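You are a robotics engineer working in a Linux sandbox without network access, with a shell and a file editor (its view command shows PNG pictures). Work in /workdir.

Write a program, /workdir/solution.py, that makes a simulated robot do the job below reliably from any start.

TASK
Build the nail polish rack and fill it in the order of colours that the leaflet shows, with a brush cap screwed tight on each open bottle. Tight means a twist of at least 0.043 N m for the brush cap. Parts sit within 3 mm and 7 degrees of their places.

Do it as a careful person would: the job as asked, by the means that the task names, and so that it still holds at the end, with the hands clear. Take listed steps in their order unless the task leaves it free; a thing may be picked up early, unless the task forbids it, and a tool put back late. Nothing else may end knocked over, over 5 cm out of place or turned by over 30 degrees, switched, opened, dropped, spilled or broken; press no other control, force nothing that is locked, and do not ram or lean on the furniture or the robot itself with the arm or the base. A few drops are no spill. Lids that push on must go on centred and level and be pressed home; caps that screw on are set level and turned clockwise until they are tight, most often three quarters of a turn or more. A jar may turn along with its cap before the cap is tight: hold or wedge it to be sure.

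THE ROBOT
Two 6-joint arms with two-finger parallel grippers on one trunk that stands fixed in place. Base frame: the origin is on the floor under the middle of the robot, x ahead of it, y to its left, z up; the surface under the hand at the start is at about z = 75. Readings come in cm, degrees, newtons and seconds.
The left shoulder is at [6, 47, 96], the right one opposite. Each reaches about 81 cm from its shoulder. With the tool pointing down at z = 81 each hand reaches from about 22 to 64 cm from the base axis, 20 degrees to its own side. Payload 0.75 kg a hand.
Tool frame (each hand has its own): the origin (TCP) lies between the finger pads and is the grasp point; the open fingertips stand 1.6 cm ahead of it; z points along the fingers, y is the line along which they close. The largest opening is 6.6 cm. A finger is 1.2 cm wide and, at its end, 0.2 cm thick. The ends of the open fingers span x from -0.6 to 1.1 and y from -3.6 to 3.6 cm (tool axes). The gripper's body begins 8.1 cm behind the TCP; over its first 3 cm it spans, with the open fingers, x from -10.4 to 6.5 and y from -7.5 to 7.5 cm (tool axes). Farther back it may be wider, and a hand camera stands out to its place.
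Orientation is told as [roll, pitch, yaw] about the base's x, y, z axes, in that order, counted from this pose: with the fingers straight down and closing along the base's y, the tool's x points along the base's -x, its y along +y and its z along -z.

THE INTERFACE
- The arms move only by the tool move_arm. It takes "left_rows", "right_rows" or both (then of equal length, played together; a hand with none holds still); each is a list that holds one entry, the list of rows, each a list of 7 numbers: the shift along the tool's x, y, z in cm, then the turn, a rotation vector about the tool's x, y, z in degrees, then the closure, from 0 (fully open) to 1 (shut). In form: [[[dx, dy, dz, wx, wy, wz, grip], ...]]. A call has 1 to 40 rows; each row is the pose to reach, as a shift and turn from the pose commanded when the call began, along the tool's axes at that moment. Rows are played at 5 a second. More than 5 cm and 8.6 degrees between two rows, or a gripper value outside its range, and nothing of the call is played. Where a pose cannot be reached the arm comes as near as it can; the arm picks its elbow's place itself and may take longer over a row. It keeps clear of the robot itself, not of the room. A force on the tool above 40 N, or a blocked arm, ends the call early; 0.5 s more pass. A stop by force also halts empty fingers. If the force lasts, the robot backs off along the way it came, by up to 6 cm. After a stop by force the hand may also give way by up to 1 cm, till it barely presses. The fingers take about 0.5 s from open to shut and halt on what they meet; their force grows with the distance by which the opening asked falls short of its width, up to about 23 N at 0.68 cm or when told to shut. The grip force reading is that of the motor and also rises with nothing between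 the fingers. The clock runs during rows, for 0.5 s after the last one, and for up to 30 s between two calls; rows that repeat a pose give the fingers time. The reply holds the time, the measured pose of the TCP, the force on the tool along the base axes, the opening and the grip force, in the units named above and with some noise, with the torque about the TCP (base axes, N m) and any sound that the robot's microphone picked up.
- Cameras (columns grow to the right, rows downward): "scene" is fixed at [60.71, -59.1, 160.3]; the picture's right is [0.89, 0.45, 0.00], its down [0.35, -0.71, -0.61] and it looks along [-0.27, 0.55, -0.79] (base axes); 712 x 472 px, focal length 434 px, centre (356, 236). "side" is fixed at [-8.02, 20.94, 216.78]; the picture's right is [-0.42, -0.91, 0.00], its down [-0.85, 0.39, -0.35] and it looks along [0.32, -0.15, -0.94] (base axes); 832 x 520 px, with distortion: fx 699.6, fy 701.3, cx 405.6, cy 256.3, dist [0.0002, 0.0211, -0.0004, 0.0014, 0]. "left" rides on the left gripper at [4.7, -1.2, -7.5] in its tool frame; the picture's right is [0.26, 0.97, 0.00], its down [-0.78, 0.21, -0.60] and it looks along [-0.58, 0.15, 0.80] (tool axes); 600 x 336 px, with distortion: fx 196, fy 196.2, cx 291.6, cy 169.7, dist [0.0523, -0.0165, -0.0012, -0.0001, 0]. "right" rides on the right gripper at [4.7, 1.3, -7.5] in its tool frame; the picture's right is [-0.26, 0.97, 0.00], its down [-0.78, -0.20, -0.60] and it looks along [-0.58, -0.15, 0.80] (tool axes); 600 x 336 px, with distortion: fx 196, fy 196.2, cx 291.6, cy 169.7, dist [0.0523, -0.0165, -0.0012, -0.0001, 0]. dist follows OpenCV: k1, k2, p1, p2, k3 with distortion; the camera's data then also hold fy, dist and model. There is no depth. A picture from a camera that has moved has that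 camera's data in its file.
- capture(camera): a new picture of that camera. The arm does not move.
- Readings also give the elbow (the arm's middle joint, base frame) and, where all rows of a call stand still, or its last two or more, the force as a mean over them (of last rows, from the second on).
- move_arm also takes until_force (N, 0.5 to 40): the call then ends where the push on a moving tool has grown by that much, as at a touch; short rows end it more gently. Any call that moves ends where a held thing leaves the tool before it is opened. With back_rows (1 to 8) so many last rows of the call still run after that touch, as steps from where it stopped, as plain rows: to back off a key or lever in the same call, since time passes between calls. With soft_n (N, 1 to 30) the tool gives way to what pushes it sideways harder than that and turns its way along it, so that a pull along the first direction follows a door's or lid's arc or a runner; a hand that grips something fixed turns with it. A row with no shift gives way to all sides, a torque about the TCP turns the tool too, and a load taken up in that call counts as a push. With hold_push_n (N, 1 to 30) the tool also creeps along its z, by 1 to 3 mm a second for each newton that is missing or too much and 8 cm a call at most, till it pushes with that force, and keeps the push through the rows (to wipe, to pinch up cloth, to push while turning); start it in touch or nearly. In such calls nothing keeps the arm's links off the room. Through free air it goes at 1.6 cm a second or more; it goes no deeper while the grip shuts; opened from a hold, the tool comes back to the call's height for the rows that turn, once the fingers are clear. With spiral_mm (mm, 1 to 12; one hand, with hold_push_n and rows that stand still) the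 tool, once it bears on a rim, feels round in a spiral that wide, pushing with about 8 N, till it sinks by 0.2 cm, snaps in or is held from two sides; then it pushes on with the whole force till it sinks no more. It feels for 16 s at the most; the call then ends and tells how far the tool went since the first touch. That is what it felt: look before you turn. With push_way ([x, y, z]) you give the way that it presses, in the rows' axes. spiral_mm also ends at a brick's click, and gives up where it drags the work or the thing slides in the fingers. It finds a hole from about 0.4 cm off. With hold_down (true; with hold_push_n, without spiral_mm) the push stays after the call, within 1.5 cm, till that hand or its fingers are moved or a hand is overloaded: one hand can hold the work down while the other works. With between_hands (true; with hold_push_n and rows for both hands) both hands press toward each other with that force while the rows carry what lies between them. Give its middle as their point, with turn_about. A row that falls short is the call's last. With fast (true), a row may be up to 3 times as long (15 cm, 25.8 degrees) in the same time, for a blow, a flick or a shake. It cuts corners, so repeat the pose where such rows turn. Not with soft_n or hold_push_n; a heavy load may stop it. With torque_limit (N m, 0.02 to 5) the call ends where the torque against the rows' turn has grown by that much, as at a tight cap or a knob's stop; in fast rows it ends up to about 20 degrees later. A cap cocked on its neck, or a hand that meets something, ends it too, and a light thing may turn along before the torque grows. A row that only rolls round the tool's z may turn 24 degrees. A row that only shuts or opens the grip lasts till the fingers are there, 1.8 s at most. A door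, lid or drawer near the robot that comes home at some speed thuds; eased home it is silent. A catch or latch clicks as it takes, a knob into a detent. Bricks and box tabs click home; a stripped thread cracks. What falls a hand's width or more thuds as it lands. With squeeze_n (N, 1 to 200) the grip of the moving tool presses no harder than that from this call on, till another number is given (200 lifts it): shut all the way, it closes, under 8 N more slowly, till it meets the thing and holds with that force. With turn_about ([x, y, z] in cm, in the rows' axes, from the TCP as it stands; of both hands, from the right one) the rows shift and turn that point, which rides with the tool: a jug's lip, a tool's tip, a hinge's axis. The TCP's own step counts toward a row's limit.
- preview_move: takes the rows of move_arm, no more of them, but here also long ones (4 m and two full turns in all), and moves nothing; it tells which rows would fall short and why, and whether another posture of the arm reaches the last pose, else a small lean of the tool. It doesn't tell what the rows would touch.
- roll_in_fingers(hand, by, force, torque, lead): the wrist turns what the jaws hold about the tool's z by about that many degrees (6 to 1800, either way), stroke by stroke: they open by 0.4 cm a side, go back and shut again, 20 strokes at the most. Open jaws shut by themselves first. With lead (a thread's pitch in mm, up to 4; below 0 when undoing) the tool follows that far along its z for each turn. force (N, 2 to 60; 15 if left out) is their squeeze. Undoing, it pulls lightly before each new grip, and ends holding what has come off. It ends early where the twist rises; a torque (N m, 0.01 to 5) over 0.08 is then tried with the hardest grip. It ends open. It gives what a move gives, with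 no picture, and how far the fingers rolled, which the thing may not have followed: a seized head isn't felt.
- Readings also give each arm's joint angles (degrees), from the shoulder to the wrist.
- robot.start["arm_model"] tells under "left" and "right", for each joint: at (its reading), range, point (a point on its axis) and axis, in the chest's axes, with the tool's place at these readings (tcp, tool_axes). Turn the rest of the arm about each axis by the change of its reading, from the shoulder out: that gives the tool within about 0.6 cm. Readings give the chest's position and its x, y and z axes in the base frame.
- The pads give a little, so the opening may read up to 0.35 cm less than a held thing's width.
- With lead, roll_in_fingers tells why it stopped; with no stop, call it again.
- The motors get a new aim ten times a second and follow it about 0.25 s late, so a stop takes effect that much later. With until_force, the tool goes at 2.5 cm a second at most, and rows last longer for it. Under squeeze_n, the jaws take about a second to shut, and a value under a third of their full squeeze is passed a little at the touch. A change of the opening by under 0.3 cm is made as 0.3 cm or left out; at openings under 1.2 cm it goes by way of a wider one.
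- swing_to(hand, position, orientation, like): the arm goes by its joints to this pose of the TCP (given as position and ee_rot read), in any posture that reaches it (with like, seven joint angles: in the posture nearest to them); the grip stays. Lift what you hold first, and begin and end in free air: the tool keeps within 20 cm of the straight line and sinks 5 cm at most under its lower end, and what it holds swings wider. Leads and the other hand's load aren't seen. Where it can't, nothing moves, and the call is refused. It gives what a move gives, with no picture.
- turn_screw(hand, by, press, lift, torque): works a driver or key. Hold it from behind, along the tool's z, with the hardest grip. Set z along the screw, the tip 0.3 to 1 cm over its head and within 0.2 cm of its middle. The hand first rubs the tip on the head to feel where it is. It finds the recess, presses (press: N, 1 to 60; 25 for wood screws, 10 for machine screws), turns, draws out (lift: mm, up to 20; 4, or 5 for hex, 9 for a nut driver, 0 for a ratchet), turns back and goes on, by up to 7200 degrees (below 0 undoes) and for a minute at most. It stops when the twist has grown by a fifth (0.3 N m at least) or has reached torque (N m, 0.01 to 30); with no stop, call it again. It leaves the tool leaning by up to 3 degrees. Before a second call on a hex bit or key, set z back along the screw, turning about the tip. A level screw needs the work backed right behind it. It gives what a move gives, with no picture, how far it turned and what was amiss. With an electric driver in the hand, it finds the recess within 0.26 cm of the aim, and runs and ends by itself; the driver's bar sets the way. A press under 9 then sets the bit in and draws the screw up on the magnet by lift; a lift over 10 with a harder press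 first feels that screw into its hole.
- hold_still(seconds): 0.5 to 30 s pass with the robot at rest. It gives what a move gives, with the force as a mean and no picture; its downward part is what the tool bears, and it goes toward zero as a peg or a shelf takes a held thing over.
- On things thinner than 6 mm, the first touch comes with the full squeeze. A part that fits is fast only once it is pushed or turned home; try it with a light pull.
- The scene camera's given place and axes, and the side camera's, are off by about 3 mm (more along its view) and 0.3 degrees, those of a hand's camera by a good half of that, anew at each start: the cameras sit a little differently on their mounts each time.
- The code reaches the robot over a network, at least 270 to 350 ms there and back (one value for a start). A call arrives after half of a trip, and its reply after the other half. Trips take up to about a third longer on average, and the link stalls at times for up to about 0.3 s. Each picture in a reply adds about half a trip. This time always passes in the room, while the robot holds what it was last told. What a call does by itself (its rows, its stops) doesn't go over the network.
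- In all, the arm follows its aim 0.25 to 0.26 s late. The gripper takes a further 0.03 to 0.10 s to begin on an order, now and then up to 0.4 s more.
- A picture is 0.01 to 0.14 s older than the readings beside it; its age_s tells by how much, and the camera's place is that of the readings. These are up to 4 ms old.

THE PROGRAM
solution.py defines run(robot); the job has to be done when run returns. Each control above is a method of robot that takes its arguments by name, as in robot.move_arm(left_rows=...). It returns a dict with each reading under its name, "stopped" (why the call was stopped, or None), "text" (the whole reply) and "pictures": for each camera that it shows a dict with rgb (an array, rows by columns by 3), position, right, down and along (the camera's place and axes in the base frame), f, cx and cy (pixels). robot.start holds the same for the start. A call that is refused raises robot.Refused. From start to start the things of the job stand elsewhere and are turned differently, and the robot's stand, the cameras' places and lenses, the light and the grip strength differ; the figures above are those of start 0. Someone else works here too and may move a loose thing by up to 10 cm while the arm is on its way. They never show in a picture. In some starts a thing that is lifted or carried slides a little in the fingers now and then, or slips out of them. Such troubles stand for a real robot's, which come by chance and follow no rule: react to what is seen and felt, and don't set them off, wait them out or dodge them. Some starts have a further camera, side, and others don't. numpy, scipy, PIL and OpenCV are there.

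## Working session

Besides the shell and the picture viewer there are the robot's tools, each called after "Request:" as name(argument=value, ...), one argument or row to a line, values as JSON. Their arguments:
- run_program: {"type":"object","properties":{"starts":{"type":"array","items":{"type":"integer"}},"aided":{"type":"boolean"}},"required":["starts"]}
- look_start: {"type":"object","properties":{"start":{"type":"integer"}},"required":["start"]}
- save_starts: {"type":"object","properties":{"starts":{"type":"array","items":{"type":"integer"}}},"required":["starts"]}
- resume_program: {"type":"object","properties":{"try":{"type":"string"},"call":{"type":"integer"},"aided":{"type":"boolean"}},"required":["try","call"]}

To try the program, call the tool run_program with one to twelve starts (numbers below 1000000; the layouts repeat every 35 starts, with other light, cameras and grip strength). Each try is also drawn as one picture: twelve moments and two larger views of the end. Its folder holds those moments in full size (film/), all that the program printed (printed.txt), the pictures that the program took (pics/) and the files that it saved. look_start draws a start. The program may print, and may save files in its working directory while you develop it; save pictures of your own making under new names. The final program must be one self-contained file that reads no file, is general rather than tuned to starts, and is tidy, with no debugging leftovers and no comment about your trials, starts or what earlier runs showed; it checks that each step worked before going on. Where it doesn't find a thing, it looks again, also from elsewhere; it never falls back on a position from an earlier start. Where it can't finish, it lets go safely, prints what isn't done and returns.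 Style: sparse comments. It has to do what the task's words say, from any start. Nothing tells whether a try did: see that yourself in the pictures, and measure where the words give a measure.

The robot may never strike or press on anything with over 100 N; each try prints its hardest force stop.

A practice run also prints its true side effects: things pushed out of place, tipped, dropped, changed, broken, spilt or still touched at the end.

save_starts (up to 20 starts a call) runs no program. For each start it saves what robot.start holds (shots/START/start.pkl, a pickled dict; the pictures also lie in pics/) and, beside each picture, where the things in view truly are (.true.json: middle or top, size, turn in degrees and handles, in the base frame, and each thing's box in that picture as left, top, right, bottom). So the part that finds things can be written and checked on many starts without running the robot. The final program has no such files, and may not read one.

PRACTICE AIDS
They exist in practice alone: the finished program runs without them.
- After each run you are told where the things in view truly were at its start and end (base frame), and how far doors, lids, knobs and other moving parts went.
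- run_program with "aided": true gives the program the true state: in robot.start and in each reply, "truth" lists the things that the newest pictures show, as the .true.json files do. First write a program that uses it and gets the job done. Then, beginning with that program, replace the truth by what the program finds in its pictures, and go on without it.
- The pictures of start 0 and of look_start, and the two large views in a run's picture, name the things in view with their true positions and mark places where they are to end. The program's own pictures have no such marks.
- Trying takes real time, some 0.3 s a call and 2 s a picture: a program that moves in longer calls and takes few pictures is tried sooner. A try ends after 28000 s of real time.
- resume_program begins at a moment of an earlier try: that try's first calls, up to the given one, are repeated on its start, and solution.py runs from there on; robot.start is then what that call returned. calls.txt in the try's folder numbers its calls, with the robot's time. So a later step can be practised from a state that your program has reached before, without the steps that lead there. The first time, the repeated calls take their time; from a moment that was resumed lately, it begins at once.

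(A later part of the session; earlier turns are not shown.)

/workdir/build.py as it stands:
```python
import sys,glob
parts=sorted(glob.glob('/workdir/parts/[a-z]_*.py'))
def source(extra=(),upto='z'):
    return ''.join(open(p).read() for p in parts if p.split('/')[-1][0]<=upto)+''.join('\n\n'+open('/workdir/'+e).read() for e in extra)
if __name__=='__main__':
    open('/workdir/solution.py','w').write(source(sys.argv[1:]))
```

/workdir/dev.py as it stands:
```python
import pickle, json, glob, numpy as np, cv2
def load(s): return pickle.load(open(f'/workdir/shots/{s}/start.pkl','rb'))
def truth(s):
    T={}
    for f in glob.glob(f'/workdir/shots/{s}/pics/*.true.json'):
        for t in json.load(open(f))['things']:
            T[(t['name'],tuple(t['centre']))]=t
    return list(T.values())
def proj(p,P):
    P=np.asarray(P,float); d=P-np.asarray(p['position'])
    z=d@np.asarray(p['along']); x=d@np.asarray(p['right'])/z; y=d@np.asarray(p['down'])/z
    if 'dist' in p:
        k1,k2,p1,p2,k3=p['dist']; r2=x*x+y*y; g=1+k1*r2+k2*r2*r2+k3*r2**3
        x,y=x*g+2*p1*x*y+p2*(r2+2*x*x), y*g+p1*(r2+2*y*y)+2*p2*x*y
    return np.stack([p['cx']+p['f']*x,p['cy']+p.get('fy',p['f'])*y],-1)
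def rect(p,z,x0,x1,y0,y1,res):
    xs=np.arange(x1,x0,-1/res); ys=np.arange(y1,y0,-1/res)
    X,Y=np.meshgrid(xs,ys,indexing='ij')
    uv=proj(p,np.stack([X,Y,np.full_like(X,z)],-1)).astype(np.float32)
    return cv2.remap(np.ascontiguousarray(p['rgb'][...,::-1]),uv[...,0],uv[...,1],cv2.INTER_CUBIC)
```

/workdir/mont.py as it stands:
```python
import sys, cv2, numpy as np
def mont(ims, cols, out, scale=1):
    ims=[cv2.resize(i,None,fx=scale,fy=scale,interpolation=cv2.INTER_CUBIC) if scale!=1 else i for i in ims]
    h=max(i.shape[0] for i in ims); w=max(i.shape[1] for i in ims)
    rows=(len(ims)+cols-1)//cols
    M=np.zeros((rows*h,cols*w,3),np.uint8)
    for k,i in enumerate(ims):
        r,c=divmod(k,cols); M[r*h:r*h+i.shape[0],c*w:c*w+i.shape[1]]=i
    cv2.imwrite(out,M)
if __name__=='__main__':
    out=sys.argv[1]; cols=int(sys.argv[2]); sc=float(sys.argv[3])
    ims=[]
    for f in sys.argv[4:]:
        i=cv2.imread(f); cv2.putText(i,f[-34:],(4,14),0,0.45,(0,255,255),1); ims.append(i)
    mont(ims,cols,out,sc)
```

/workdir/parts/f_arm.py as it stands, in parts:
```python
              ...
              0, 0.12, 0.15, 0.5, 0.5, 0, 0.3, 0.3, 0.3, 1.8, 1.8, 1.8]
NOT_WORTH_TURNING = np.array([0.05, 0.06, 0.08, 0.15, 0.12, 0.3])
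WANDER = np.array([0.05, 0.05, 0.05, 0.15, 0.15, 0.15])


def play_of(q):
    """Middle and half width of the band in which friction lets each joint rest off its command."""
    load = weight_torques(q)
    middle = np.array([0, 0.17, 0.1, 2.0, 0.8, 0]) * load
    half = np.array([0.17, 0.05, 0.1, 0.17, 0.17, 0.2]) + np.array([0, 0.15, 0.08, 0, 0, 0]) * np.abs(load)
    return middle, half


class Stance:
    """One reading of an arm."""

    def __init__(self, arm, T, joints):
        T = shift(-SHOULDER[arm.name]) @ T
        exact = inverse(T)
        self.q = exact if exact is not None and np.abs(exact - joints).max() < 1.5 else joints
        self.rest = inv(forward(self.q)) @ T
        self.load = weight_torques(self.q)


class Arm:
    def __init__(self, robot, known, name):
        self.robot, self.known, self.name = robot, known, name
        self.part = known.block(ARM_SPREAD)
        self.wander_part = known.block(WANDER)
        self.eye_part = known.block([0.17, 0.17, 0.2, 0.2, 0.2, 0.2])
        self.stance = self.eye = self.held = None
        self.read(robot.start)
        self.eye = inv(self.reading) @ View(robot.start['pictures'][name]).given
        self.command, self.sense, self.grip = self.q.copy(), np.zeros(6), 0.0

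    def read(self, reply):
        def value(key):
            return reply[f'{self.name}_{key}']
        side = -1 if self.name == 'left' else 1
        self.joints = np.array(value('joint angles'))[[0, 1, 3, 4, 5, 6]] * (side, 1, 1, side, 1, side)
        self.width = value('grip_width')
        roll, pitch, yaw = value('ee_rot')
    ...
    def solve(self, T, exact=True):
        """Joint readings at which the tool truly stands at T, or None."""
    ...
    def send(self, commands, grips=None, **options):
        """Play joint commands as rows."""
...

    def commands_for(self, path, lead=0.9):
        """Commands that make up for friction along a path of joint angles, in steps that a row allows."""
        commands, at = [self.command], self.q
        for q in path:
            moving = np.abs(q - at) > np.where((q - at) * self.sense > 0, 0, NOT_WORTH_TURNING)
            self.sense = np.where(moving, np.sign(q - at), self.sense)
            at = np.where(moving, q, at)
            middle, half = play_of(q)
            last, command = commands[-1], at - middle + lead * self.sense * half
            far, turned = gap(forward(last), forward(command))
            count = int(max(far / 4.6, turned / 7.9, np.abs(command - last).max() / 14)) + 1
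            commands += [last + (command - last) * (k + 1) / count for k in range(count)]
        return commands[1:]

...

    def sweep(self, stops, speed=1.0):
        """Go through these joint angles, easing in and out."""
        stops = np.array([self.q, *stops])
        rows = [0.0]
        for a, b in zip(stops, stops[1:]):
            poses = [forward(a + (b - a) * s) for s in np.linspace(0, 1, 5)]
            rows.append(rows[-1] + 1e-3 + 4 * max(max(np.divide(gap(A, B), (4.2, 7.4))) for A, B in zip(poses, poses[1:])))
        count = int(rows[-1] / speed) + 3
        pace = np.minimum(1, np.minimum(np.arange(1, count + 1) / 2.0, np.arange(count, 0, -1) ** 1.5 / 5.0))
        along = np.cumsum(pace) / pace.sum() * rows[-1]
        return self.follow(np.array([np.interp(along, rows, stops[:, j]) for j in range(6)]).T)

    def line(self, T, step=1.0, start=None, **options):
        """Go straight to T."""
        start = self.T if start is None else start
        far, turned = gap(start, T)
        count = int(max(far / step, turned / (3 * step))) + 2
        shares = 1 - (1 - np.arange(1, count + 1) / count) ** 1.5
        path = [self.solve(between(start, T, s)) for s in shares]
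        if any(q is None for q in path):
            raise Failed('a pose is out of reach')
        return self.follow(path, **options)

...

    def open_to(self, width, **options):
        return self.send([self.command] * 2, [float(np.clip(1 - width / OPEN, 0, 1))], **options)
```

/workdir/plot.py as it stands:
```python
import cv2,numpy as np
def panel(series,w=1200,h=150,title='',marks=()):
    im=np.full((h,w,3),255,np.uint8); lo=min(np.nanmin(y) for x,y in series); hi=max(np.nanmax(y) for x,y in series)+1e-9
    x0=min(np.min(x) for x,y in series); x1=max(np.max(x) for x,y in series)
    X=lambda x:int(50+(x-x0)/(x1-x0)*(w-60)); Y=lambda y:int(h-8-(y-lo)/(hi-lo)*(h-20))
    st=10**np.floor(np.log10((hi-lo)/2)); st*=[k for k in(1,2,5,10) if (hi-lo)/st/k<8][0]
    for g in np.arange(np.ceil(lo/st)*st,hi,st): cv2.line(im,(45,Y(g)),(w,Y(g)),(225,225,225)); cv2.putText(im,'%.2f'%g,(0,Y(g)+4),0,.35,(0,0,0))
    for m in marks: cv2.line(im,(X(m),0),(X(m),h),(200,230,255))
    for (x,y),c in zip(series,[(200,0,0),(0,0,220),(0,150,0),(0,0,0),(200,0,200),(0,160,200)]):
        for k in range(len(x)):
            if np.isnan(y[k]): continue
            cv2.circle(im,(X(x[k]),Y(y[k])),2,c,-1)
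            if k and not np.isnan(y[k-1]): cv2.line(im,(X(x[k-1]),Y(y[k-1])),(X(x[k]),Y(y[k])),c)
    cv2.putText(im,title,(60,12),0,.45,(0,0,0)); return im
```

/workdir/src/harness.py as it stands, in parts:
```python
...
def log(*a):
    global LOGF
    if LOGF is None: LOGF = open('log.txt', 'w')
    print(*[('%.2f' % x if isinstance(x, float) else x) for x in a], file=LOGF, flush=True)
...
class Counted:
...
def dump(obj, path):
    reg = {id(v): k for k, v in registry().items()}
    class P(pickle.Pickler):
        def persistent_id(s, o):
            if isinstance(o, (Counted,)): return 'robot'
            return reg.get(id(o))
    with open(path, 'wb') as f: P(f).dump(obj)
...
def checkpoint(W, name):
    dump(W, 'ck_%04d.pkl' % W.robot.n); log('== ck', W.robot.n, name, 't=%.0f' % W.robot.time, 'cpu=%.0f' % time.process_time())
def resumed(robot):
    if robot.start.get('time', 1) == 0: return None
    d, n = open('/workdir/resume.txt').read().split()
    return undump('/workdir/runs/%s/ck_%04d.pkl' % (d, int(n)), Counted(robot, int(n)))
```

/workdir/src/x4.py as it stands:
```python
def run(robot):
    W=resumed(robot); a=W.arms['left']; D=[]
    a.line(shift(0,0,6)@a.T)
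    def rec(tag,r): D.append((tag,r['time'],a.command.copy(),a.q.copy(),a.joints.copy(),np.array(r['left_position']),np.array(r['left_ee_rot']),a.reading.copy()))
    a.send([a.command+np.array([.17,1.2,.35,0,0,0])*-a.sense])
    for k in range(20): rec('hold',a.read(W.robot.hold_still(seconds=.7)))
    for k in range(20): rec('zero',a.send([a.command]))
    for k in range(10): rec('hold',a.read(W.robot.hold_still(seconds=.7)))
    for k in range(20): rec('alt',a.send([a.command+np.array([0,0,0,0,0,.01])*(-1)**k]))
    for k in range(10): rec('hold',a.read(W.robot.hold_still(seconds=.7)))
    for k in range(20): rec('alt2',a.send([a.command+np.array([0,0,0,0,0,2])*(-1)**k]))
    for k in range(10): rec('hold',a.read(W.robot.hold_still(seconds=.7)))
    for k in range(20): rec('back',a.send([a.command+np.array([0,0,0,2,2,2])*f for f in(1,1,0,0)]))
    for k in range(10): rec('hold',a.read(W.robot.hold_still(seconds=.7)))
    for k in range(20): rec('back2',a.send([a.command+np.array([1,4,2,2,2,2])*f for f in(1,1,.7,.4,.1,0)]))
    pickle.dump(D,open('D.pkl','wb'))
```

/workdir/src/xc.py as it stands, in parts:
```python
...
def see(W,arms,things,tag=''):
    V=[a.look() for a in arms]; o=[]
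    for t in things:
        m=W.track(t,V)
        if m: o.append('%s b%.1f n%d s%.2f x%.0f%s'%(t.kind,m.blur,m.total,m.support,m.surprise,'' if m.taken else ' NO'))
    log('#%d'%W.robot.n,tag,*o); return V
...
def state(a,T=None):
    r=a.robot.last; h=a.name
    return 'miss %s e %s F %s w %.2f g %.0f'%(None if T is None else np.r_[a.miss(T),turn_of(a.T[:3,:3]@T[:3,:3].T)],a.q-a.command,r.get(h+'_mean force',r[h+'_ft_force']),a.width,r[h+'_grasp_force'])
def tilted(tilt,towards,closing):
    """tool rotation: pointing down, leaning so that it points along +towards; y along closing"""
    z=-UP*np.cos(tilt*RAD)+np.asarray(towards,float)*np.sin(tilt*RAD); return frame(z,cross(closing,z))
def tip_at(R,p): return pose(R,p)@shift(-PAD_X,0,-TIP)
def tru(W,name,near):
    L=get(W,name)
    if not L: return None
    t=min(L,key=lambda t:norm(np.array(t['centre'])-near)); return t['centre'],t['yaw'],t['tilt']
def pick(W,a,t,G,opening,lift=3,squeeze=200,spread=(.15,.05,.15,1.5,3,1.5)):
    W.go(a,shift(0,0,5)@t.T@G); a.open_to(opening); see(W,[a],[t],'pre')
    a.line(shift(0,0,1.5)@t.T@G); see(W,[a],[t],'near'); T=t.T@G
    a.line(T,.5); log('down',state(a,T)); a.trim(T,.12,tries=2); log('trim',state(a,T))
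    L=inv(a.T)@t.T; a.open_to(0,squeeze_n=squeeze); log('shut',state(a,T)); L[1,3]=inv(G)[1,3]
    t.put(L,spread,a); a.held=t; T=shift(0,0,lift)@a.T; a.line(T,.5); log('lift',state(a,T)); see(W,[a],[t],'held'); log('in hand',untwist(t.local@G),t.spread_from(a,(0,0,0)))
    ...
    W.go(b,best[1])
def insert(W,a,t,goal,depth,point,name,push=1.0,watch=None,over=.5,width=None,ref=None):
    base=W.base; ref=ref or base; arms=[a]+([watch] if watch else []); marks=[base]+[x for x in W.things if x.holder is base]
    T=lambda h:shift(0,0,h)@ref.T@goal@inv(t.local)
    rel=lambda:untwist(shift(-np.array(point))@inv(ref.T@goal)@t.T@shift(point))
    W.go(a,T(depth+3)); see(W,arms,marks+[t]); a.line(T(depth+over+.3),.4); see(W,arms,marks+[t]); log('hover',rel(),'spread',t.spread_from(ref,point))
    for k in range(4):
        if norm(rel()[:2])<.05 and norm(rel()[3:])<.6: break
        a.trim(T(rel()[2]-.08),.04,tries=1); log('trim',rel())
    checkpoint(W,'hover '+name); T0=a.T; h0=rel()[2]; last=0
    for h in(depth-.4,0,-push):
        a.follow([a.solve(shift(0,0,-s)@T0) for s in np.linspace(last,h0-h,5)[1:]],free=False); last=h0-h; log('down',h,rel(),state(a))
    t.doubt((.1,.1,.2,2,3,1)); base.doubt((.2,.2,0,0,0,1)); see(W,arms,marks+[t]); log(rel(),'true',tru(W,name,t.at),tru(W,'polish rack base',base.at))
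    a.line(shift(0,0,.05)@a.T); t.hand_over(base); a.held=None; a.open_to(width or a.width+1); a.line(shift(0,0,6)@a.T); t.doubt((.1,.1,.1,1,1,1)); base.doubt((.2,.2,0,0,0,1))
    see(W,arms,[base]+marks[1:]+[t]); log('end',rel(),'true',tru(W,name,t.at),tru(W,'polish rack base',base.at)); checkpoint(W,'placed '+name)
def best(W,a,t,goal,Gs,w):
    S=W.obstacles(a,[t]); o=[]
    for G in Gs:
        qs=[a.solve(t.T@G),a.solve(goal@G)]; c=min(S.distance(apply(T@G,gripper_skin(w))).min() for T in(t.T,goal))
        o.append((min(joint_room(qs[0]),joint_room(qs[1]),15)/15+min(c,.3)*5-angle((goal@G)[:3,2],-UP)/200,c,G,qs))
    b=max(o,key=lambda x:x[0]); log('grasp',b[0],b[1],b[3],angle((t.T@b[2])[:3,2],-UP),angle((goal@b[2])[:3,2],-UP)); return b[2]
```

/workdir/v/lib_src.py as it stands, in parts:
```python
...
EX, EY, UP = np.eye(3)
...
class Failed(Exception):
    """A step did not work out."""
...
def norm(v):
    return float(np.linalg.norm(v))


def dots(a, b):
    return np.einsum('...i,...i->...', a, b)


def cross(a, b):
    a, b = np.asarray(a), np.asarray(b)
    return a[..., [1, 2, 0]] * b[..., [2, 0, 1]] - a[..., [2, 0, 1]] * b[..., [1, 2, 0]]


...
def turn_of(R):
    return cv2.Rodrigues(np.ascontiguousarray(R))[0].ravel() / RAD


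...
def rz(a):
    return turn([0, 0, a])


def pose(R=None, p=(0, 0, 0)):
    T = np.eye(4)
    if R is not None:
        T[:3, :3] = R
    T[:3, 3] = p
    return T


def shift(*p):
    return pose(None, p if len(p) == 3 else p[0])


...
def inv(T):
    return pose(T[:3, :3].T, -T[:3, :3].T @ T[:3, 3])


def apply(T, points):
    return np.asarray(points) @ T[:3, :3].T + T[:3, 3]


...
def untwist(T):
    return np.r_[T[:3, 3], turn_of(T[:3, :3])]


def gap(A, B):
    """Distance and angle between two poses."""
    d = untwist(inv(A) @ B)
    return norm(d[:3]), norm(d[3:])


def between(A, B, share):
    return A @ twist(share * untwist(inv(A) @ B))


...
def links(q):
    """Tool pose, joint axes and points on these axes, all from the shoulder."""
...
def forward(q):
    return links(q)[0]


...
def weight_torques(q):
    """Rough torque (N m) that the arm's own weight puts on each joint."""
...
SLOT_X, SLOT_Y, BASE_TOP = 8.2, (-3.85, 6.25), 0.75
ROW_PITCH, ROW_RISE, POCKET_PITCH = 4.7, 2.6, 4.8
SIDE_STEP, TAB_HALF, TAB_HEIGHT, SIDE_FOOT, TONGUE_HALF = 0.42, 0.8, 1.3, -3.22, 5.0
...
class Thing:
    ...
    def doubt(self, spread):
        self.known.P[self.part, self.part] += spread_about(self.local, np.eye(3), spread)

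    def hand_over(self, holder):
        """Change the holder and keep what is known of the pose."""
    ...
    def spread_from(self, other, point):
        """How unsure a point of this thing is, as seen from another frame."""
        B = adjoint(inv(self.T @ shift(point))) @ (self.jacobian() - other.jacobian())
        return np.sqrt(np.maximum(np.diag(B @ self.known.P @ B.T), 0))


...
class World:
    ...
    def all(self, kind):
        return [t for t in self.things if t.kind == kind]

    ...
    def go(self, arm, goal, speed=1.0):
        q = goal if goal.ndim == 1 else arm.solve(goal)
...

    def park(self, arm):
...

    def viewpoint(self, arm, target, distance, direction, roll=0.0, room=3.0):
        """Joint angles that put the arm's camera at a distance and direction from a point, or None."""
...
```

View /workdir/v/a.png

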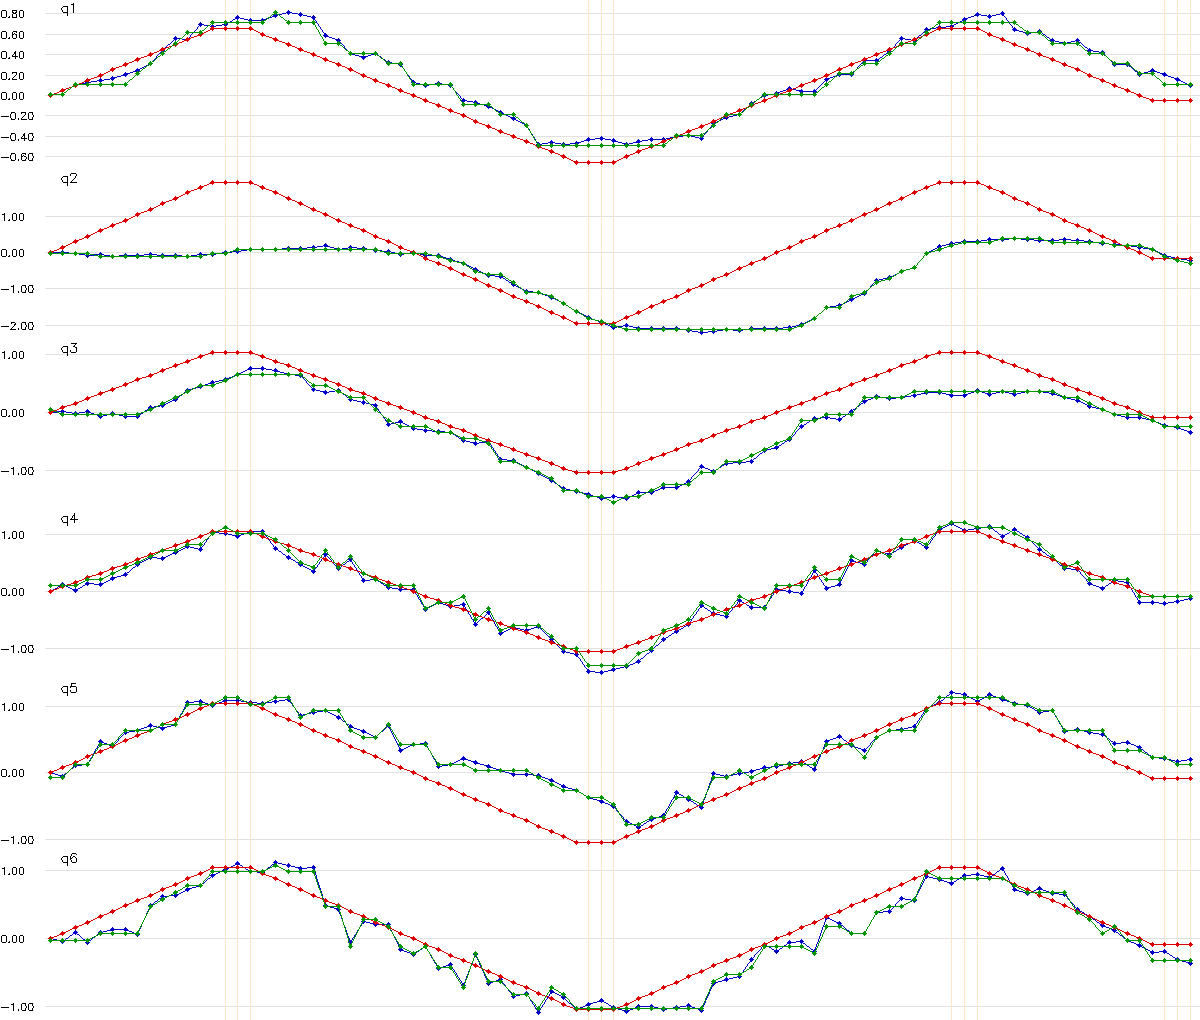

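```bash
cd /workdir && sed -i 's/(1,1,.7,.4,.1,0)/(.5,1,.7,.4,.1,0)/' src/x4.py && python3 build.py src/harness.py src/xc.py src/x4.py
```

```text
(no output)
```

Request:
resume_program(
  try="009_start0",
  call=77,
)

```text
start 0: the program ran to its end; ended at 401 s after 162 calls; force stops 0; side effects: rack cheek is still touched; picture: runs/013_start0/film.png
truly, at the start (base frame, cm): polish rack base middle [45.8, 4.4, 75.7], turned -94.0 degrees; stepped side middle [36.7, 26.3, 80.1], turned -89.0 degrees; stepped side middle [51.9, 26.5, 80.1], turned -89.0 degrees; pocket tier middle [32.2, 46.2, 76.4], turned -100.0 degrees; pocket tier middle [43.6, 41.4, 76.4], turned -89.0 degrees; pocket tier middle [61.9, 42.1, 76.3], turned 9.0 degrees; polish bottle middle [64.7, -28.7, 76.3], turned -128.0 degrees; polish bottle middle [32.4, -16.6, 79.1], turned -138.0 degrees; polish bottle middle [29.7, -27.0, 79.1], turned -17.0 degrees; polish bottle middle [48.7, -10.7, 79.1], turned 122.0 degrees; polish bottle middle [39.3, -14.2, 78.0], turned 162.0 degrees; polish bottle middle [34.9, -34.3, 79.1], turned 93.0 degrees; polish bottle middle [42.3, -38.0, 78.0], turned 32.0 degrees; polish bottle middle [51.6, -26.6, 78.0], turned -70.0 degrees; polish bottle middle [44.8, -23.2, 78.0], turned -4.0 degrees; brush cap middle [57.3, -4.9, 75.9], turned 126.0 degrees
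truly, at the end (base frame, cm): polish rack base middle [34.5, 3.8, 75.7], turned -89.0 degrees; stepped side middle [35.2, 12.5, 86.1], turned -90.0 degrees; stepped side middle [51.8, 26.5, 80.1], turned -89.0 degrees; pocket tier middle [32.2, 46.2, 76.4], turned -100.0 degrees; pocket tier middle [43.5, 41.4, 76.4], turned -89.0 degrees; pocket tier middle [61.9, 42.1, 76.3], turned 9.0 degrees; polish bottle middle [64.7, -28.7, 76.3], turned -128.0 degrees; polish bottle middle [32.4, -16.6, 79.1], turned -138.0 degrees; polish bottle middle [29.7, -27.0, 79.1], turned -17.0 degrees; polish bottle middle [48.7, -10.7, 79.1], turned 122.0 degrees; polish bottle middle [39.3, -14.2, 78.0], turned 162.0 degrees; polish bottle middle [34.9, -34.3, 79.1], turned 93.0 degrees; polish bottle middle [42.3, -38.0, 78.0], turned 32.0 degrees; polish bottle middle [51.6, -26.6, 78.0], turned -70.0 degrees; polish bottle middle [44.8, -23.2, 78.0], turned -4.0 degrees; brush cap middle [57.3, -4.9, 75.9], turned 126.0 degrees
```

```bash
cd /workdir && python3 -c "
from lib import *
from plot import panel
D=pickle.load(open('runs/013_start0/D.pkl','rb')); C=np.array([d[2] for d in D]); Q=np.array([d[3] for d in D]); J=np.array([d[4] for d in D]); P=np.array([d[5] for d in D]); n=np.arange(len(D))
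mk=[k for k in n if D[k][0]=='hold']
cv2.imwrite('v/a.png',np.vstack([panel([(n,(Q-C)[:,j]),(n,(J-C)[:,j])],h=110,title='e%d'%(j+1),marks=mk) for j in range(6)]+[panel([(n,P[:,j]-P[0,j]) for j in range(3)],h=200,marks=mk)]))
"
```

```text
(no output)
```

View /workdir/v/a.png

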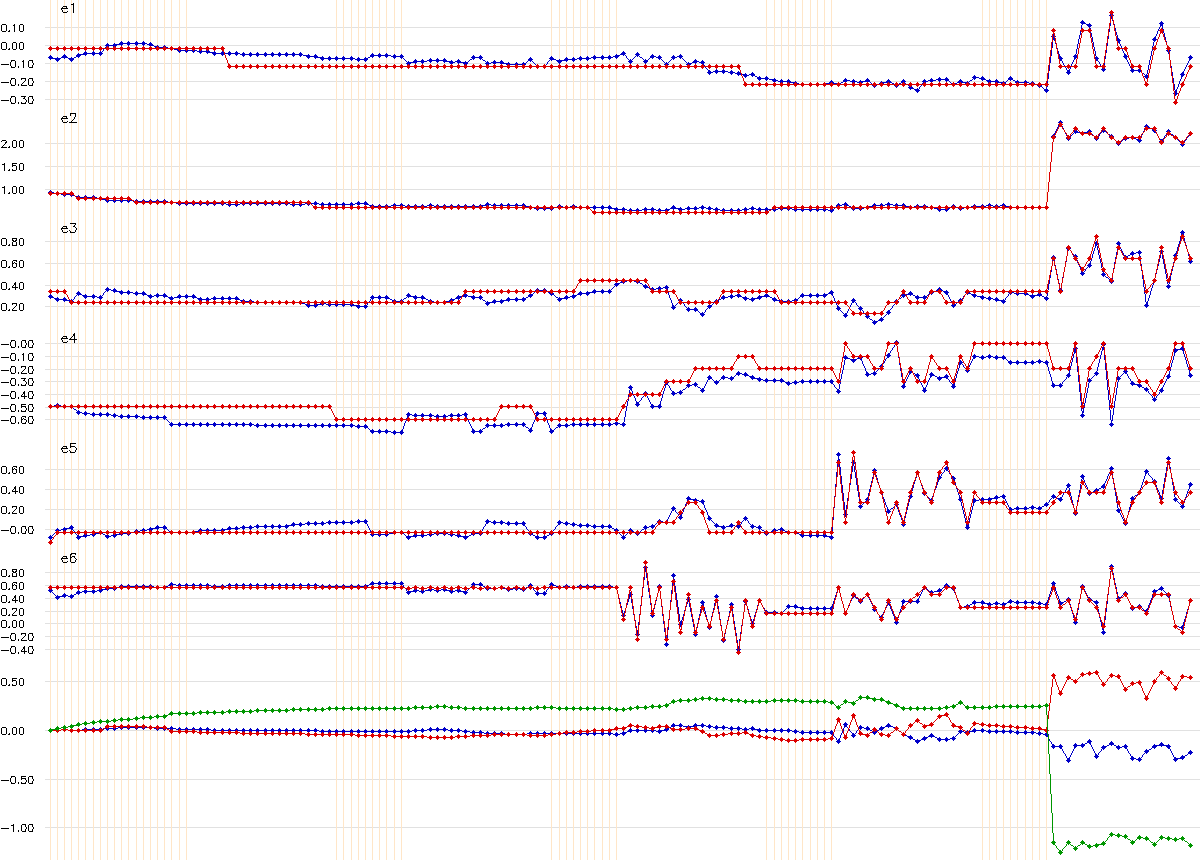

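```bash
cd /workdir && python3 -c "
from lib import *
D=pickle.load(open('runs/013_start0/D.pkl','rb'))
for tag in('back','back2'):
    d=[x for x in D if x[0]==tag][1:]; Q=np.array([x[3] for x in d]); T0=d[0][7]
    X=np.array([np.r_[x[7][:3,3]-T0[:3,3],turn_of(x[7][:3,:3]@T0[:3,:3].T)] for x in d])
    print(tag,Q.std(0),X.std(0)); print(np.c_[np.corrcoef(Q.T),np.zeros(6),np.corrcoef(X.T)])
D=pickle.load(open('runs/011_start0/D.pkl','rb'))
for tag in('stair','tiny'):
  for sel in ((.03,),(.1,),(.08,)):
    k=[i for i in range(3,len(D)) if all(D[i-j][0]==tag for j in range(2)) and abs(abs(D[i][2][5]-D[i-1][2][5])-sel[0])<1e-4]
    if k:
        dE=np.array([(D[i][3]-D[i][2])-(D[i-1][3]-D[i-1][2]) for i in k]); print(tag,sel,len(k),dE.std(0)); print(np.corrcoef(dE.T))
"; head -c 1500 runs/013_start0/calls.txt | tail -c 700
```

```text
back [0.02 0.03 0.09 0.1  0.18 0.15] [0.05 0.07 0.04 0.18 0.12 0.1 ]
[[ 1.   -0.31  0.15  0.04 -0.17  0.33  0.    1.   -0.77  0.72 -0.74 -0.96  0.4 ]
 [-0.31  1.   -0.54  0.13 -0.37 -0.55  0.   -0.77  1.   -0.53  0.96  0.74 -0.35]
 [ 0.15 -0.54  1.   -0.25 -0.    0.46  0.    0.72 -0.53  1.   -0.38 -0.6   0.35]
 [ 0.04  0.13 -0.25  1.   -0.23 -0.68  0.   -0.74  0.96 -0.38  1.    0.75 -0.31]
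 [-0.17 -0.37 -0.   -0.23  1.    0.4   0.   -0.96  0.74 -0.6   0.75  1.   -0.37]
 [ 0.33 -0.55  0.46 -0.68  0.4   1.    0.    0.4  -0.35  0.35 -0.31 -0.37  1.  ]]
back2 [0.12 0.12 0.17 0.16 0.16 0.24] [0.06 0.07 0.05 0.11 0.12 0.1 ]
[[ 1.    0.02 -0.17 -0.68  0.21  0.79  0.    1.    0.16 -0.08 -0.07  0.24  0.19]
 [ 0.02  1.   -0.85 -0.12  0.38 -0.04  0.    0.16  1.    0.1   0.42  0.32  0.01]
 [-0.17 -0.85  1.    0.42 -0.63 -0.25  0.   -0.08  0.1   1.   -0.28 -0.01 -0.31]
 [-0.68 -0.12  0.42  1.   -0.5  -0.88  0.   -0.07  0.42 -0.28  1.    0.42  0.14]
 [ 0.21  0.38 -0.63 -0.5   1.    0.37  0.    0.24  0.32 -0.01  0.42  1.   -0.04]
 [ 0.79 -0.04 -0.25 -0.88  0.37  1.    0.    0.19  0.01 -0.31  0.14 -0.04  1.  ]]
stair (0.08,) 74 [0.06 0.13 0.08 0.17 0.14 0.19]
[[ 1.    0.03  0.06 -0.51 -0.02  0.44]
 [ 0.03  1.    0.04 -0.08  0.19  0.07]
 [ 0.06  0.04  1.    0.14 -0.44 -0.11]
 [-0.51 -0.08  0.14  1.   -0.29 -0.71]
 [-0.02  0.19 -0.44 -0.29  1.    0.33]
 [ 0.44  0.07 -0.11 -0.71  0.33  1.  ]]
tiny (0.03,) 20 [0.04 0.03 0.06 0.15 0.07 0.12]
[[ 1.   -0.16 -0.18 -0.51  0.14  0.5 ]
 [-0.16  1.   -0.51 -0.01  0.35  0.13]
 [-0.18 -0.51  1.    0.37 -0.7  -0.3 ]
 [-0.51 -0.01  0.37  1.    0.11 -0.65]
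 [ 0.14  0.35 -0.7   0.11  1.   -0.03]
 [ 0.5   0.13 -0.3  -0.65 -0.03  1.  ]]
tiny (0.1,) 12 [0.08 0.1  0.08 0.21 0.1  0.27]
[[ 1.   -0.32 -0.16 -0.71 -0.12  0.77]
 [-0.32  1.   -0.18  0.18  0.82 -0.03]
 [-0.16 -0.18  1.   -0.12 -0.1   0.12]
 [-0.71  0.18 -0.12  1.   -0.13 -0.9 ]
 [-0.12  0.82 -0.1  -0.13  1.    0.29]
 [ 0.77 -0.03  0.12 -0.9   0.29  1.  ]]
 move_arm
45 110.4 s capture
46 112.5 s move_arm
47 112.9 s capture
48 114.3 s move_arm
49 115.6 s move_arm
50 116.9 s move_arm
51 118.6 s move_arm
52 119.0 s capture
53 120.6 s move_arm
54 121.0 s capture
55 126.4 s move_arm
56 127.9 s move_arm
57 130.2 s move_arm
58 131.9 s move_arm
59 132.2 s capture
60 139.4 s move_arm
61 140.8 s move_arm
62 141.2 s capture
63 143.3 s move_arm
64 143.7 s capture
65 145.8 s move_arm
66 147.0 s move_arm
67 148.5 s move_arm
68 151.0 s move_arm
69 151.3 s capture
70 153.6 s move_arm
71 154.0 s capture
72 158.8 s move_arm
73 159.2 s capture
74 159.7 s capture
75 162.4 s move_arm
76 162.7 s capture
77 163.3 s capture
78 165.7 s move_arm
79 166.8 s move_arm
80 
```

```bash
cd /workdir
python3 - <<'EOF'
s=open('parts/f_arm.py').read()
a=s.index('NOT_WORTH_TURNING ='); b=s.index('class Stance')
s=s[:a]+'''WANDER = np.array([0.05, 0.05, 0.05, 0.15, 0.15, 0.15])
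NOT_WORTH_TURNING = np.array([0.04, 0.05, 0.07, 0.14, 0.1, 0.25])
GIVE = np.array([1.33, 0.216, 0.252, 5.5, 1.55, 5.5])  # degrees for each N m


class Play:
    """The band in which friction lets each joint rest off its command. Its width is learnt on the way."""

    SCATTER = np.array([0.1, 0.12, 0.15, 0.16, 0.15, 0.22])

    def __init__(self):
        self.scale = np.ones(6)
        self.P = np.tile(np.diag([1.0, 0.2 ** 2]), (6, 1, 1))

    def band(self, q):
        load = weight_torques(q)
        half = np.array([0.15, 0.05, 0.1, 0.1, 0.17, 0.15]) + np.array([0, 0.17, 0.07, 0, 0, 0]) * np.abs(load)
        return np.array([0, 0.17, 0.1, 2.0, 0.8, 0]) * load, half * self.scale

    def command(self, q, sense):
        middle, half = self.band(q)
        return q - middle + sense * half

    def loosen(self, way):
        self.P[:, 0, 0] += min(way, 60) * 0.05 ** 2
        self.P[:, 1, 1] = np.minimum(self.P[:, 1, 1] + way * 0.006 ** 2, 0.2 ** 2)

    def learn(self, q, command, sense):
        """The command, corrected by where the joints that were driven have come to rest."""
        H = np.c_[np.ones(6), -sense * self.band(q)[1] / self.scale] * np.abs(sense)[:, None]
        PH = np.einsum('jab,jb->ja', self.P, H)
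        gain = PH / (dots(H, PH) + self.SCATTER ** 2)[:, None]
        step = gain * (self.command(q, sense) - command)[:, None]
        self.P -= gain[:, :, None] * PH[:, None]
        self.scale = np.clip(self.scale + step[:, 1], 0.5, 1.8)
        return command + step[:, 0]


'''+s[b:]
s=s.replace("self.command, self.sense, self.grip = self.q.copy(), np.zeros(6), 0.0","self.play, self.command, self.sense, self.grip = Play(), self.q.copy(), np.zeros(6), 0.0")
a=s.index('    def commands_for'); b=s.index('    def sweep')
s=s[:a]+'''    def commands_for(self, path, bias):
        """Commands that make up for friction along a path of joint angles, in steps that a row allows."""
        commands, at, self.sense = [self.command], self.q, np.zeros(6)
        ahead = np.array([*path[2:], path[-1], path[-1]])[:len(path)]
        for q, soon in zip([at, *path], [ahead[0], *ahead]):
            turning = np.abs(soon - at) > NOT_WORTH_TURNING
            self.sense = np.where(turning, np.sign(soon - at), self.sense)
            at = np.where((q - at) * self.sense > 0, q, at)
            lead = 0.8 if len(commands) == 1 else 1
            last, command = commands[-1], self.play.command(at, lead * self.sense) + bias
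            far, turned = gap(forward(last), forward(command))
            count = int(max(far / 4.6, turned / 7.9, np.abs(command - last).max() / 14)) + 1
            commands += [last + (command - last) * (k + 1) / count for k in range(count)]
        return commands[1:]

    def follow(self, path, free=True, bias=0.0, **options):
        start = self.reading
        commands = self.commands_for(path, bias)
        for k in range(0, len(commands), 40):
            reply = self.send(commands[k:k + 40], **options)
            if reply['stopped']:
                self.command = self.play.command(self.q, 0)
                self.play.P[:, 0, 0] = 1
                return reply
        far, turned = gap(start, self.reading)
        self.play.loosen(far + turned / 3)
        if free:
            self.command = self.play.learn(self.q, self.command, self.sense)
        return reply

'''+s[b:]
a=s.index('    def line'); b=s.index('    def open_to')
s=s[:a]+'''    def line(self, T, step=1.0, **options):
        """Go straight to T."""
        start = self.T
        far, turned = gap(start, T)
        count = int(max(far / step, turned / (3 * step))) + 2
        shares = 1 - (1 - np.arange(1, count + 1) / count) ** 1.6
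        path = [self.solve(between(start, T, s)) for s in shares]
        if any(q is None for q in path):
            raise Failed('a pose is out of reach')
        return self.follow(path, **options)

    def press(self, T, force, point, step=0.3):
        """Go to T and bear on a point with a force, so that the soft joints do not push it sideways."""
        _, axes, points = links(self.q)
        levers = point - apply(self.mount, points)
        return self.line(T, step, free=False, bias=GIVE * dots(cross(levers, force), axes) / 100)

    def miss(self, T, point=(0, 0, 0)):
        """How far a point of the tool is from where it would be with the tool at T (world axes)."""
        return apply(self.T, point) - apply(T, point)

    def trim(self, T, within=0.1, point=(0, 0, 0), tries=4, weights=(1, 1, 0.5)):
        for _ in range(tries):
            if norm(self.miss(T, point) * weights) < within and gap(self.T, T)[1] < 0.7:
                break
            self.line(T, 0.3)

'''+s[b:]
open('parts/f_arm.py','w').write(s)

s=open('src/xc.py').read()
a=s.index('def insert'); b=s.index('def best')
s=s[:a]+'''PECKS=[(0,0),(0,0),(1,0),(-1,0),(0,1),(0,-1),(1,1),(-1,-1),(1,-1),(-1,1),(2,0),(-2,0),(0,2),(0,-2)]
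def insert(W,a,t,goal,mouth,point,name,watch=None,width=None,most=10,bite=.45):
    base=W.base; ref=base; arms=[a]+([watch] if watch else []); marks=[base]+[x for x in W.things if x.holder is base]
    T=lambda h,o=(0,0):shift(0,0,h)@ref.T@shift(o[0],o[1],0)@goal@inv(t.local)
    rel=lambda:untwist(shift(-np.array(point))@inv(ref.T@goal)@t.T@shift(point))
    tip=lambda:apply(t.local,point)
    if norm(rel()[:2])>1: W.go(a,T(mouth+3)); see(W,arms,marks+[t])
    a.line(T(mouth+.9),.5); see(W,arms,marks+[t]); log('hover',rel(),'spread',t.spread_from(ref,point),a.play.scale)
    checkpoint(W,'hover '+name)
    for k,o in enumerate(PECKS):
        o=np.array(o)*.12
        a.line(T(mouth+.3,o),.3); log('near',rel()); a.trim(T(mouth+.3,o),.08,tip(),weights=(1,1,.3)); log('trim',W.robot.n,rel())
        a.line(T(mouth-bite,o),.3,free=False); log('peck',o,rel(),state(a))
        if rel()[2]>mouth-bite+.15: a.press(shift(0,0,-.15)@a.T,-3*UP,apply(t.T,point)); log('more',rel(),state(a))
        if rel()[2]<mouth-bite+.15: break
        a.line(shift(0,0,.5)@a.T,.3); t.doubt((.02,.02,.05,.5,1,.3)); base.doubt((.05,.05,0,0,0,.3)); see(W,arms,marks+[t])
    else: raise Failed('no entry')
    force=2
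    for k in range(12):
        r=rel(); here=apply(inv(ref.T),apply(t.T,point))-apply(goal,point)
        a.press(T(max(r[2]-.35,-.15),here),-force*UP,apply(t.T,point)); log('press',force,rel(),state(a))
        if r[2]-rel()[2]<.1:
            if force>=most: break
            force=min(force+4,most)
    a.line(a.T,free=False); log('eased',rel(),state(a))
    t.doubt((.05,.05,.1,1,2,1)); base.doubt((.2,.2,0,0,0,1)); see(W,arms,marks+[t]); log(rel(),'true',tru(W,name,t.at),tru(W,'polish rack base',base.at))
    if rel()[2]>.3: raise Failed('not seated')
    t.hand_over(base); a.held=None; a.open_to(width or a.width+1); a.line(shift(0,0,6)@a.T,.6); t.doubt((.1,.1,.1,1,1,1)); base.doubt((.2,.2,0,0,0,1))
    see(W,arms,[base]+marks[1:]+[t]); log('end',rel(),'true',tru(W,name,t.at),tru(W,'polish rack base',base.at)); checkpoint(W,'placed '+name)
'''+s[b:]
open('src/xc.py','w').write(s)
EOF
cat > src/x3.py <<'EOF'
def run(robot):
    W=resumed(robot); a=W.arms['left']; b=W.arms['right']; base=W.base
    for x in(a,b): x.play=Play()
    a.line(shift(0,0,3)@a.T); a.line(shift(0,0,-1.5)@a.T)
    goal=shift(-SLOT_X,1.2,BASE_TOP-SIDE_FOOT+.15); goal[:3,:3]=W.goal[:3,:3]
    insert(W,a,W.s,goal,1.0,(0,0,-4.4),'stepped side'); W.park(b)
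    s=[t for t in W.all('side') if t is not W.s][0]; goal=shift(SLOT_X,1.2,BASE_TOP-SIDE_FOOT+.15); s.doubt((.1,.1,.1,1,1,1))
    G=best(W,a,s,base.T@goal,[tip_at(tilted(k,EY,c*EX),(0,0.3,-1.8)) for k in range(-45,50,5) for c in(1,-1)],2)
    pick(W,a,s,G,2.4); insert(W,a,s,goal,1.0,(0,0,-4.4),'stepped side')
    for row in(1,0,-1):
        t=min([t for t in W.all('tier') if t.holder is None],key=lambda t:t.at[0]); t.doubt((.1,.1,.1,1,1,1))
        goal=shift(0,1.2+row*ROW_PITCH,BASE_TOP-SIDE_FOOT+.15+SIDE_STEP+row*ROW_RISE+.8)
        if (t.T[:3,0]@base.T[:3,0])<0: goal=goal@pose(rz(180))
        G=best(W,a,t,base.T@goal,[tip_at(tilted(k,EX,c*EY),(0,0,-.3)) for k in range(-45,50,5) for c in(1,-1)],4.8)
        pick(W,a,t,G,5.6); insert(W,a,t,goal,1.3,(0,0,-.8),'pocket tier',width=4.7)
    W.park(a); checkpoint(W,'rack')
EOF
python3 build.py src/harness.py src/xc.py src/x3.py
```

```text
(no output)
```

Request:
resume_program(
  try="009_start0",
  call=77,
  aided=true,
)

```text
start 0: the program crashed; ended at 234 s after 40 calls; force stops 0; side effects: rack cheek is still touched; picture: runs/014_start0/film.png
truly, at the start (base frame, cm): polish rack base middle [45.8, 4.4, 75.7], turned -94.0 degrees; stepped side middle [36.7, 26.3, 80.1], turned -89.0 degrees; stepped side middle [51.9, 26.5, 80.1], turned -89.0 degrees; pocket tier middle [32.2, 46.2, 76.4], turned -100.0 degrees; pocket tier middle [43.6, 41.4, 76.4], turned -89.0 degrees; pocket tier middle [61.9, 42.1, 76.3], turned 9.0 degrees; polish bottle middle [64.7, -28.7, 76.3], turned -128.0 degrees; polish bottle middle [32.4, -16.6, 79.1], turned -138.0 degrees; polish bottle middle [29.7, -27.0, 79.1], turned -17.0 degrees; polish bottle middle [48.7, -10.7, 79.1], turned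 122.0 degrees; polish bottle middle [39.3, -14.2, 78.0], turned 162.0 degrees; polish bottle middle [34.9, -34.3, 79.1], turned 93.0 degrees; polish bottle middle [42.3, -38.0, 78.0], turned 32.0 degrees; polish bottle middle [51.6, -26.6, 78.0], turned -70.0 degrees; polish bottle middle [44.8, -23.2, 78.0], turned -4.0 degrees; brush cap middle [57.3, -4.9, 75.9], turned 126.0 degrees
truly, at the end (base frame, cm): polish rack base middle [34.4, 3.8, 75.7], turned -89.0 degrees; stepped side middle [35.5, 12.0, 79.9], turned -89.0 degrees; stepped side middle [35.9, -4.3, 80.5], turned -88.0 degrees; pocket tier middle [32.2, 46.2, 76.4], turned -100.0 degrees; pocket tier middle [43.5, 41.4, 76.4], turned -89.0 degrees; pocket tier middle [61.9, 42.1, 76.3], turned 9.0 degrees; polish bottle middle [64.7, -28.7, 76.3], turned -128.0 degrees; polish bottle middle [32.4, -16.6, 79.1], turned -138.0 degrees; polish bottle middle [29.7, -27.0, 79.1], turned -17.0 degrees; polish bottle middle [48.7, -10.7, 79.1], turned 122.0 degrees; polish bottle middle [39.3, -14.2, 78.0], turned 162.0 degrees; polish bottle middle [34.9, -34.3, 79.1], turned 93.0 degrees; polish bottle middle [42.3, -38.0, 78.0], turned 32.0 degrees; polish bottle middle [51.6, -26.6, 78.0], turned -70.0 degrees; polish bottle middle [44.8, -23.2, 78.0], turned -4.0 degrees; brush cap middle [57.3, -4.9, 75.9], turned 126.0 degrees
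Traceback (most recent call last):
  File "solution.py", line 1347, in run
    pick(W,a,s,G,2.4); insert(W,a,s,goal,1.0,(0,0,-4.4),'stepped side')
                       ~~~~~~^^^^^^^^^^^^^^^^^^^^^^^^^^^^^^^^^^^^^^^^^^
  File "solution.py", line 1328, in insert
    if rel()[2]>.3: raise Failed('not seated')
                    ^^^^^^^^^^^^^^^^^^^^^^^^^^
<run_path>.Failed: not seated
```

```bash
cd /workdir && grep -v "^#\|^   #" runs/014_start0/log.txt | sed 's/miss None //; s/  */ /g' | cut -c1-170 | head -120
```

```text
hover [ 0.06 -0.21 1.89 0.07 0.13 -0.15] spread [0.01 0.02 0.03 0.15 0.12 0.12] [1. 0.94 1.12 1.06 1.1 1. ]
== ck 81 hover stepped side t=169 cpu=0
near [ 0.03 0.03 1.27 -0.07 -0.22 -0.14]
trim 82 [ 0.03 0.03 1.27 -0.07 -0.22 -0.14]
peck [0. 0.] [ 0.08 0.03 0.8 -0.03 -0.4 0.01] e [ 0.26 -0.36 0.03 -0.71 0.18 0.48] F [-0.2, 0.1, 8.9] w 0.51 g 23
more [ 0.05 -0.09 0.39 -0.42 -0.53 0.29] e [ 0.08 -0.01 0.23 -0.04 -0.09 -0.01] F [-0.3, 0.1, 5.4] w 0.51 g 23
press 2 [ 0.01 -0.1 -0. -0.19 -0.21 0.48] e [ 0.28 -0.18 0.6 -0.28 -0.2 0.01] F [-3.5, 7.3, 5.3] w 0.51 g 23
press 2 [ 0.06 -0.07 -0.01 -0.08 -0.3 0.45] e [ 0.24 -0.33 0.15 -0.26 0.26 -0.1 ] F [0.4, -0.4, 9.6] w 0.51 g 23
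press 6 [ 0.08 -0.08 -0.03 -0.19 -0.31 0.45] e [ 0.27 -0.75 0.27 0.35 -0.05 0.25] F [-6.4, 9.3, 12.3] w 0.51 g 23
press 10 [ 0.08 -0.13 -0.06 -0.69 -0.55 0.8 ] e [ 0.52 -1.14 -0.43 0.23 -0.17 0.64] F [-0.1, 2.6, 16.7] w 0.51 g 23
eased [ 0.05 -0.1 0.06 -0.94 -0.38 0.55] e [ 0.15 1.16 0.05 -0.67 0.53 0.83] F [-4.1, 6.32, -0.58] w 0.51 g 23
[ 0.05 0.15 -0.05 0.57 0.21 0.18] true ([35.5, 12.0, 79.9], -89.0, 0) ([34.4, 3.8, 75.7], -89.0, 0)
end [ 0.03 0.16 -0.11 -0.1 0.12 -0.15] true ([35.5, 12.0, 79.9], -89.0, 0) ([34.4, 3.8, 75.7], -89.0, 0)
== ck 93 placed stepped side t=188 cpu=0
grasp 2.22 1.32 [array([-28.96, 30.22, 103.82, 24.92, 23.1 , -53.23]), array([-68.5 , 53.26, 58.67, 26.88, 58.71, -84.54])] 24.45 25.00
down miss [-0.06 0.05 -0.05 -0.07 0.07 0.25] e [ 0.15 0.02 0.04 -0.28 0.35 -0.06] F [2.6, -1.0, 4.6] w 2.41 g 0
trim miss [-0.06 0.05 -0.05 -0.07 0.07 0.25] e [ 0.15 0.02 0.04 -0.28 0.35 -0.06] F [2.6, -1.0, 4.6] w 2.41 g 0
shut miss [-0.04 -0.01 -0.07 0.05 -0.24 -0.09] e [ 0.04 0.05 0.16 0.44 0.04 -0.47] F [3.15, -1.06, 5.63] w 0.51 g 23
lift miss [ 0.01 -0.03 -0.04 -0.04 0.2 -0.14] e [ 0.07 2.49 0.6 -0.42 0.08 0.26] F [-0.1, -0.7, -7.7] w 0.51 g 23
in hand [-0.15 0.02 -0.02 -0.3 -1.07 -0.28] [0.02 0.06 0.1 1.22 0.21 0.25]
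hover [ 0.2 0.1 2.13 0.22 -0.49 -0.06] spread [0.02 0.08 0.09 0.95 0.19 0.2 ] [0.98 0.96 1.01 0.97 1.05 0.87]
== ck 107 hover stepped side t=218 cpu=1
near [-0.05 -0.08 1.25 -0.2 0.17 -0.04]
trim 110 [-0.05 -0.03 1.39 -0.13 0.26 -0.3 ]
peck [0. 0.] [ 0.03 -0.02 0.73 -0.21 0.17 -0.44] e [ 0.03 -0.04 -0.31 -0.96 0.6 0.93] F [0.4, -2.1, 7.2] w 0.51 g 23
more [-0.05 -0.06 0.55 -0.81 0.04 -0.17] e [ 0.22 -0.44 0.24 0. 0.21 0.23] F [-4.1, 12.7, 7.4] w 0.51 g 22
press 2 [ 0.04 -0.03 0.54 -0.36 -0.2 0.11] e [ 0.31 -0.4 -0.61 -0.45 0.64 0.64] F [1.2, -2.7, 11.6] w 0.51 g 23
press 6 [ 0.09 -0.06 0.52 -1.04 -0.62 0.46] e [ 0.56 -1.13 -0.23 0.32 0.27 0.83] F [-4.6, 17.0, 12.7] w 0.51 g 23
press 10 [ 0.08 -0.16 0.45 -2.2 -1.18 1.18] e [ 1.01 -1.82 -0.45 0.34 -0.25 1.08] F [0.2, 9.5, 16.8] w 0.51 g 23
eased [ 0.02 -0.14 0.5 -2.13 -0.99 1.06] e [-0. 1.59 0.38 -0.37 0.24 0.15] F [2.37, -6.22, -0.15] w 0.51 g 23
[-0.25 -0.09 0.5 -3.98 -0.73 0.19] true ([35.9, -4.3, 80.5], -88.0, 5) ([34.4, 3.8, 75.7], -89.0, 0)
```

```bash
cd /workdir && echo "014_start0 81" > resume.txt && cat >> src/xc.py <<'EOF'
def pack(v,tag=''): return (tag,v.arm.name,dict(rgb=v.rgb,f=v.focal[0],fy=v.focal[1],cx=v.centre[0]+.5,cy=v.centre[1]+.5,dist=v.lens,position=v.given[:3,3],right=v.given[:3,0],along=v.given[:3,2]),v.T,None)
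EOF
cat > src/x4.py <<'EOF'
def run(robot):
    W=resumed(robot); a=W.arms['left']; b=W.arms['right']; base=W.base; t=a.held; L=[]; TS=[]
    a.line(shift(0,-6,9)@a.T)
    for d,dv in((14,(0,-1,.25)),(14,(.4,-1,.5)),(14,(-.5,-1,.4)),(18,(0,-1,.9)),(12,(0,-1,0)),(20,(-1,-.6,.5))):
        for r in(0,180,90,-90,45,-45):
            q=W.viewpoint(b,t.at+(0,0,-1),d,dv,r,1.5)
            if q is not None:
                W.go(b,q); V=see(W,[a,b],[base]); L+=[pack(v) for v in V[::-1]]; TS+=[t.T,t.T]; break
    pickle.dump((TS,None,None,L),open('views.pkl','wb')); log(tru(W,'stepped side',t.at),t.at)
EOF
python3 build.py src/harness.py src/xc.py src/x4.py
```

```text
(no output)
```

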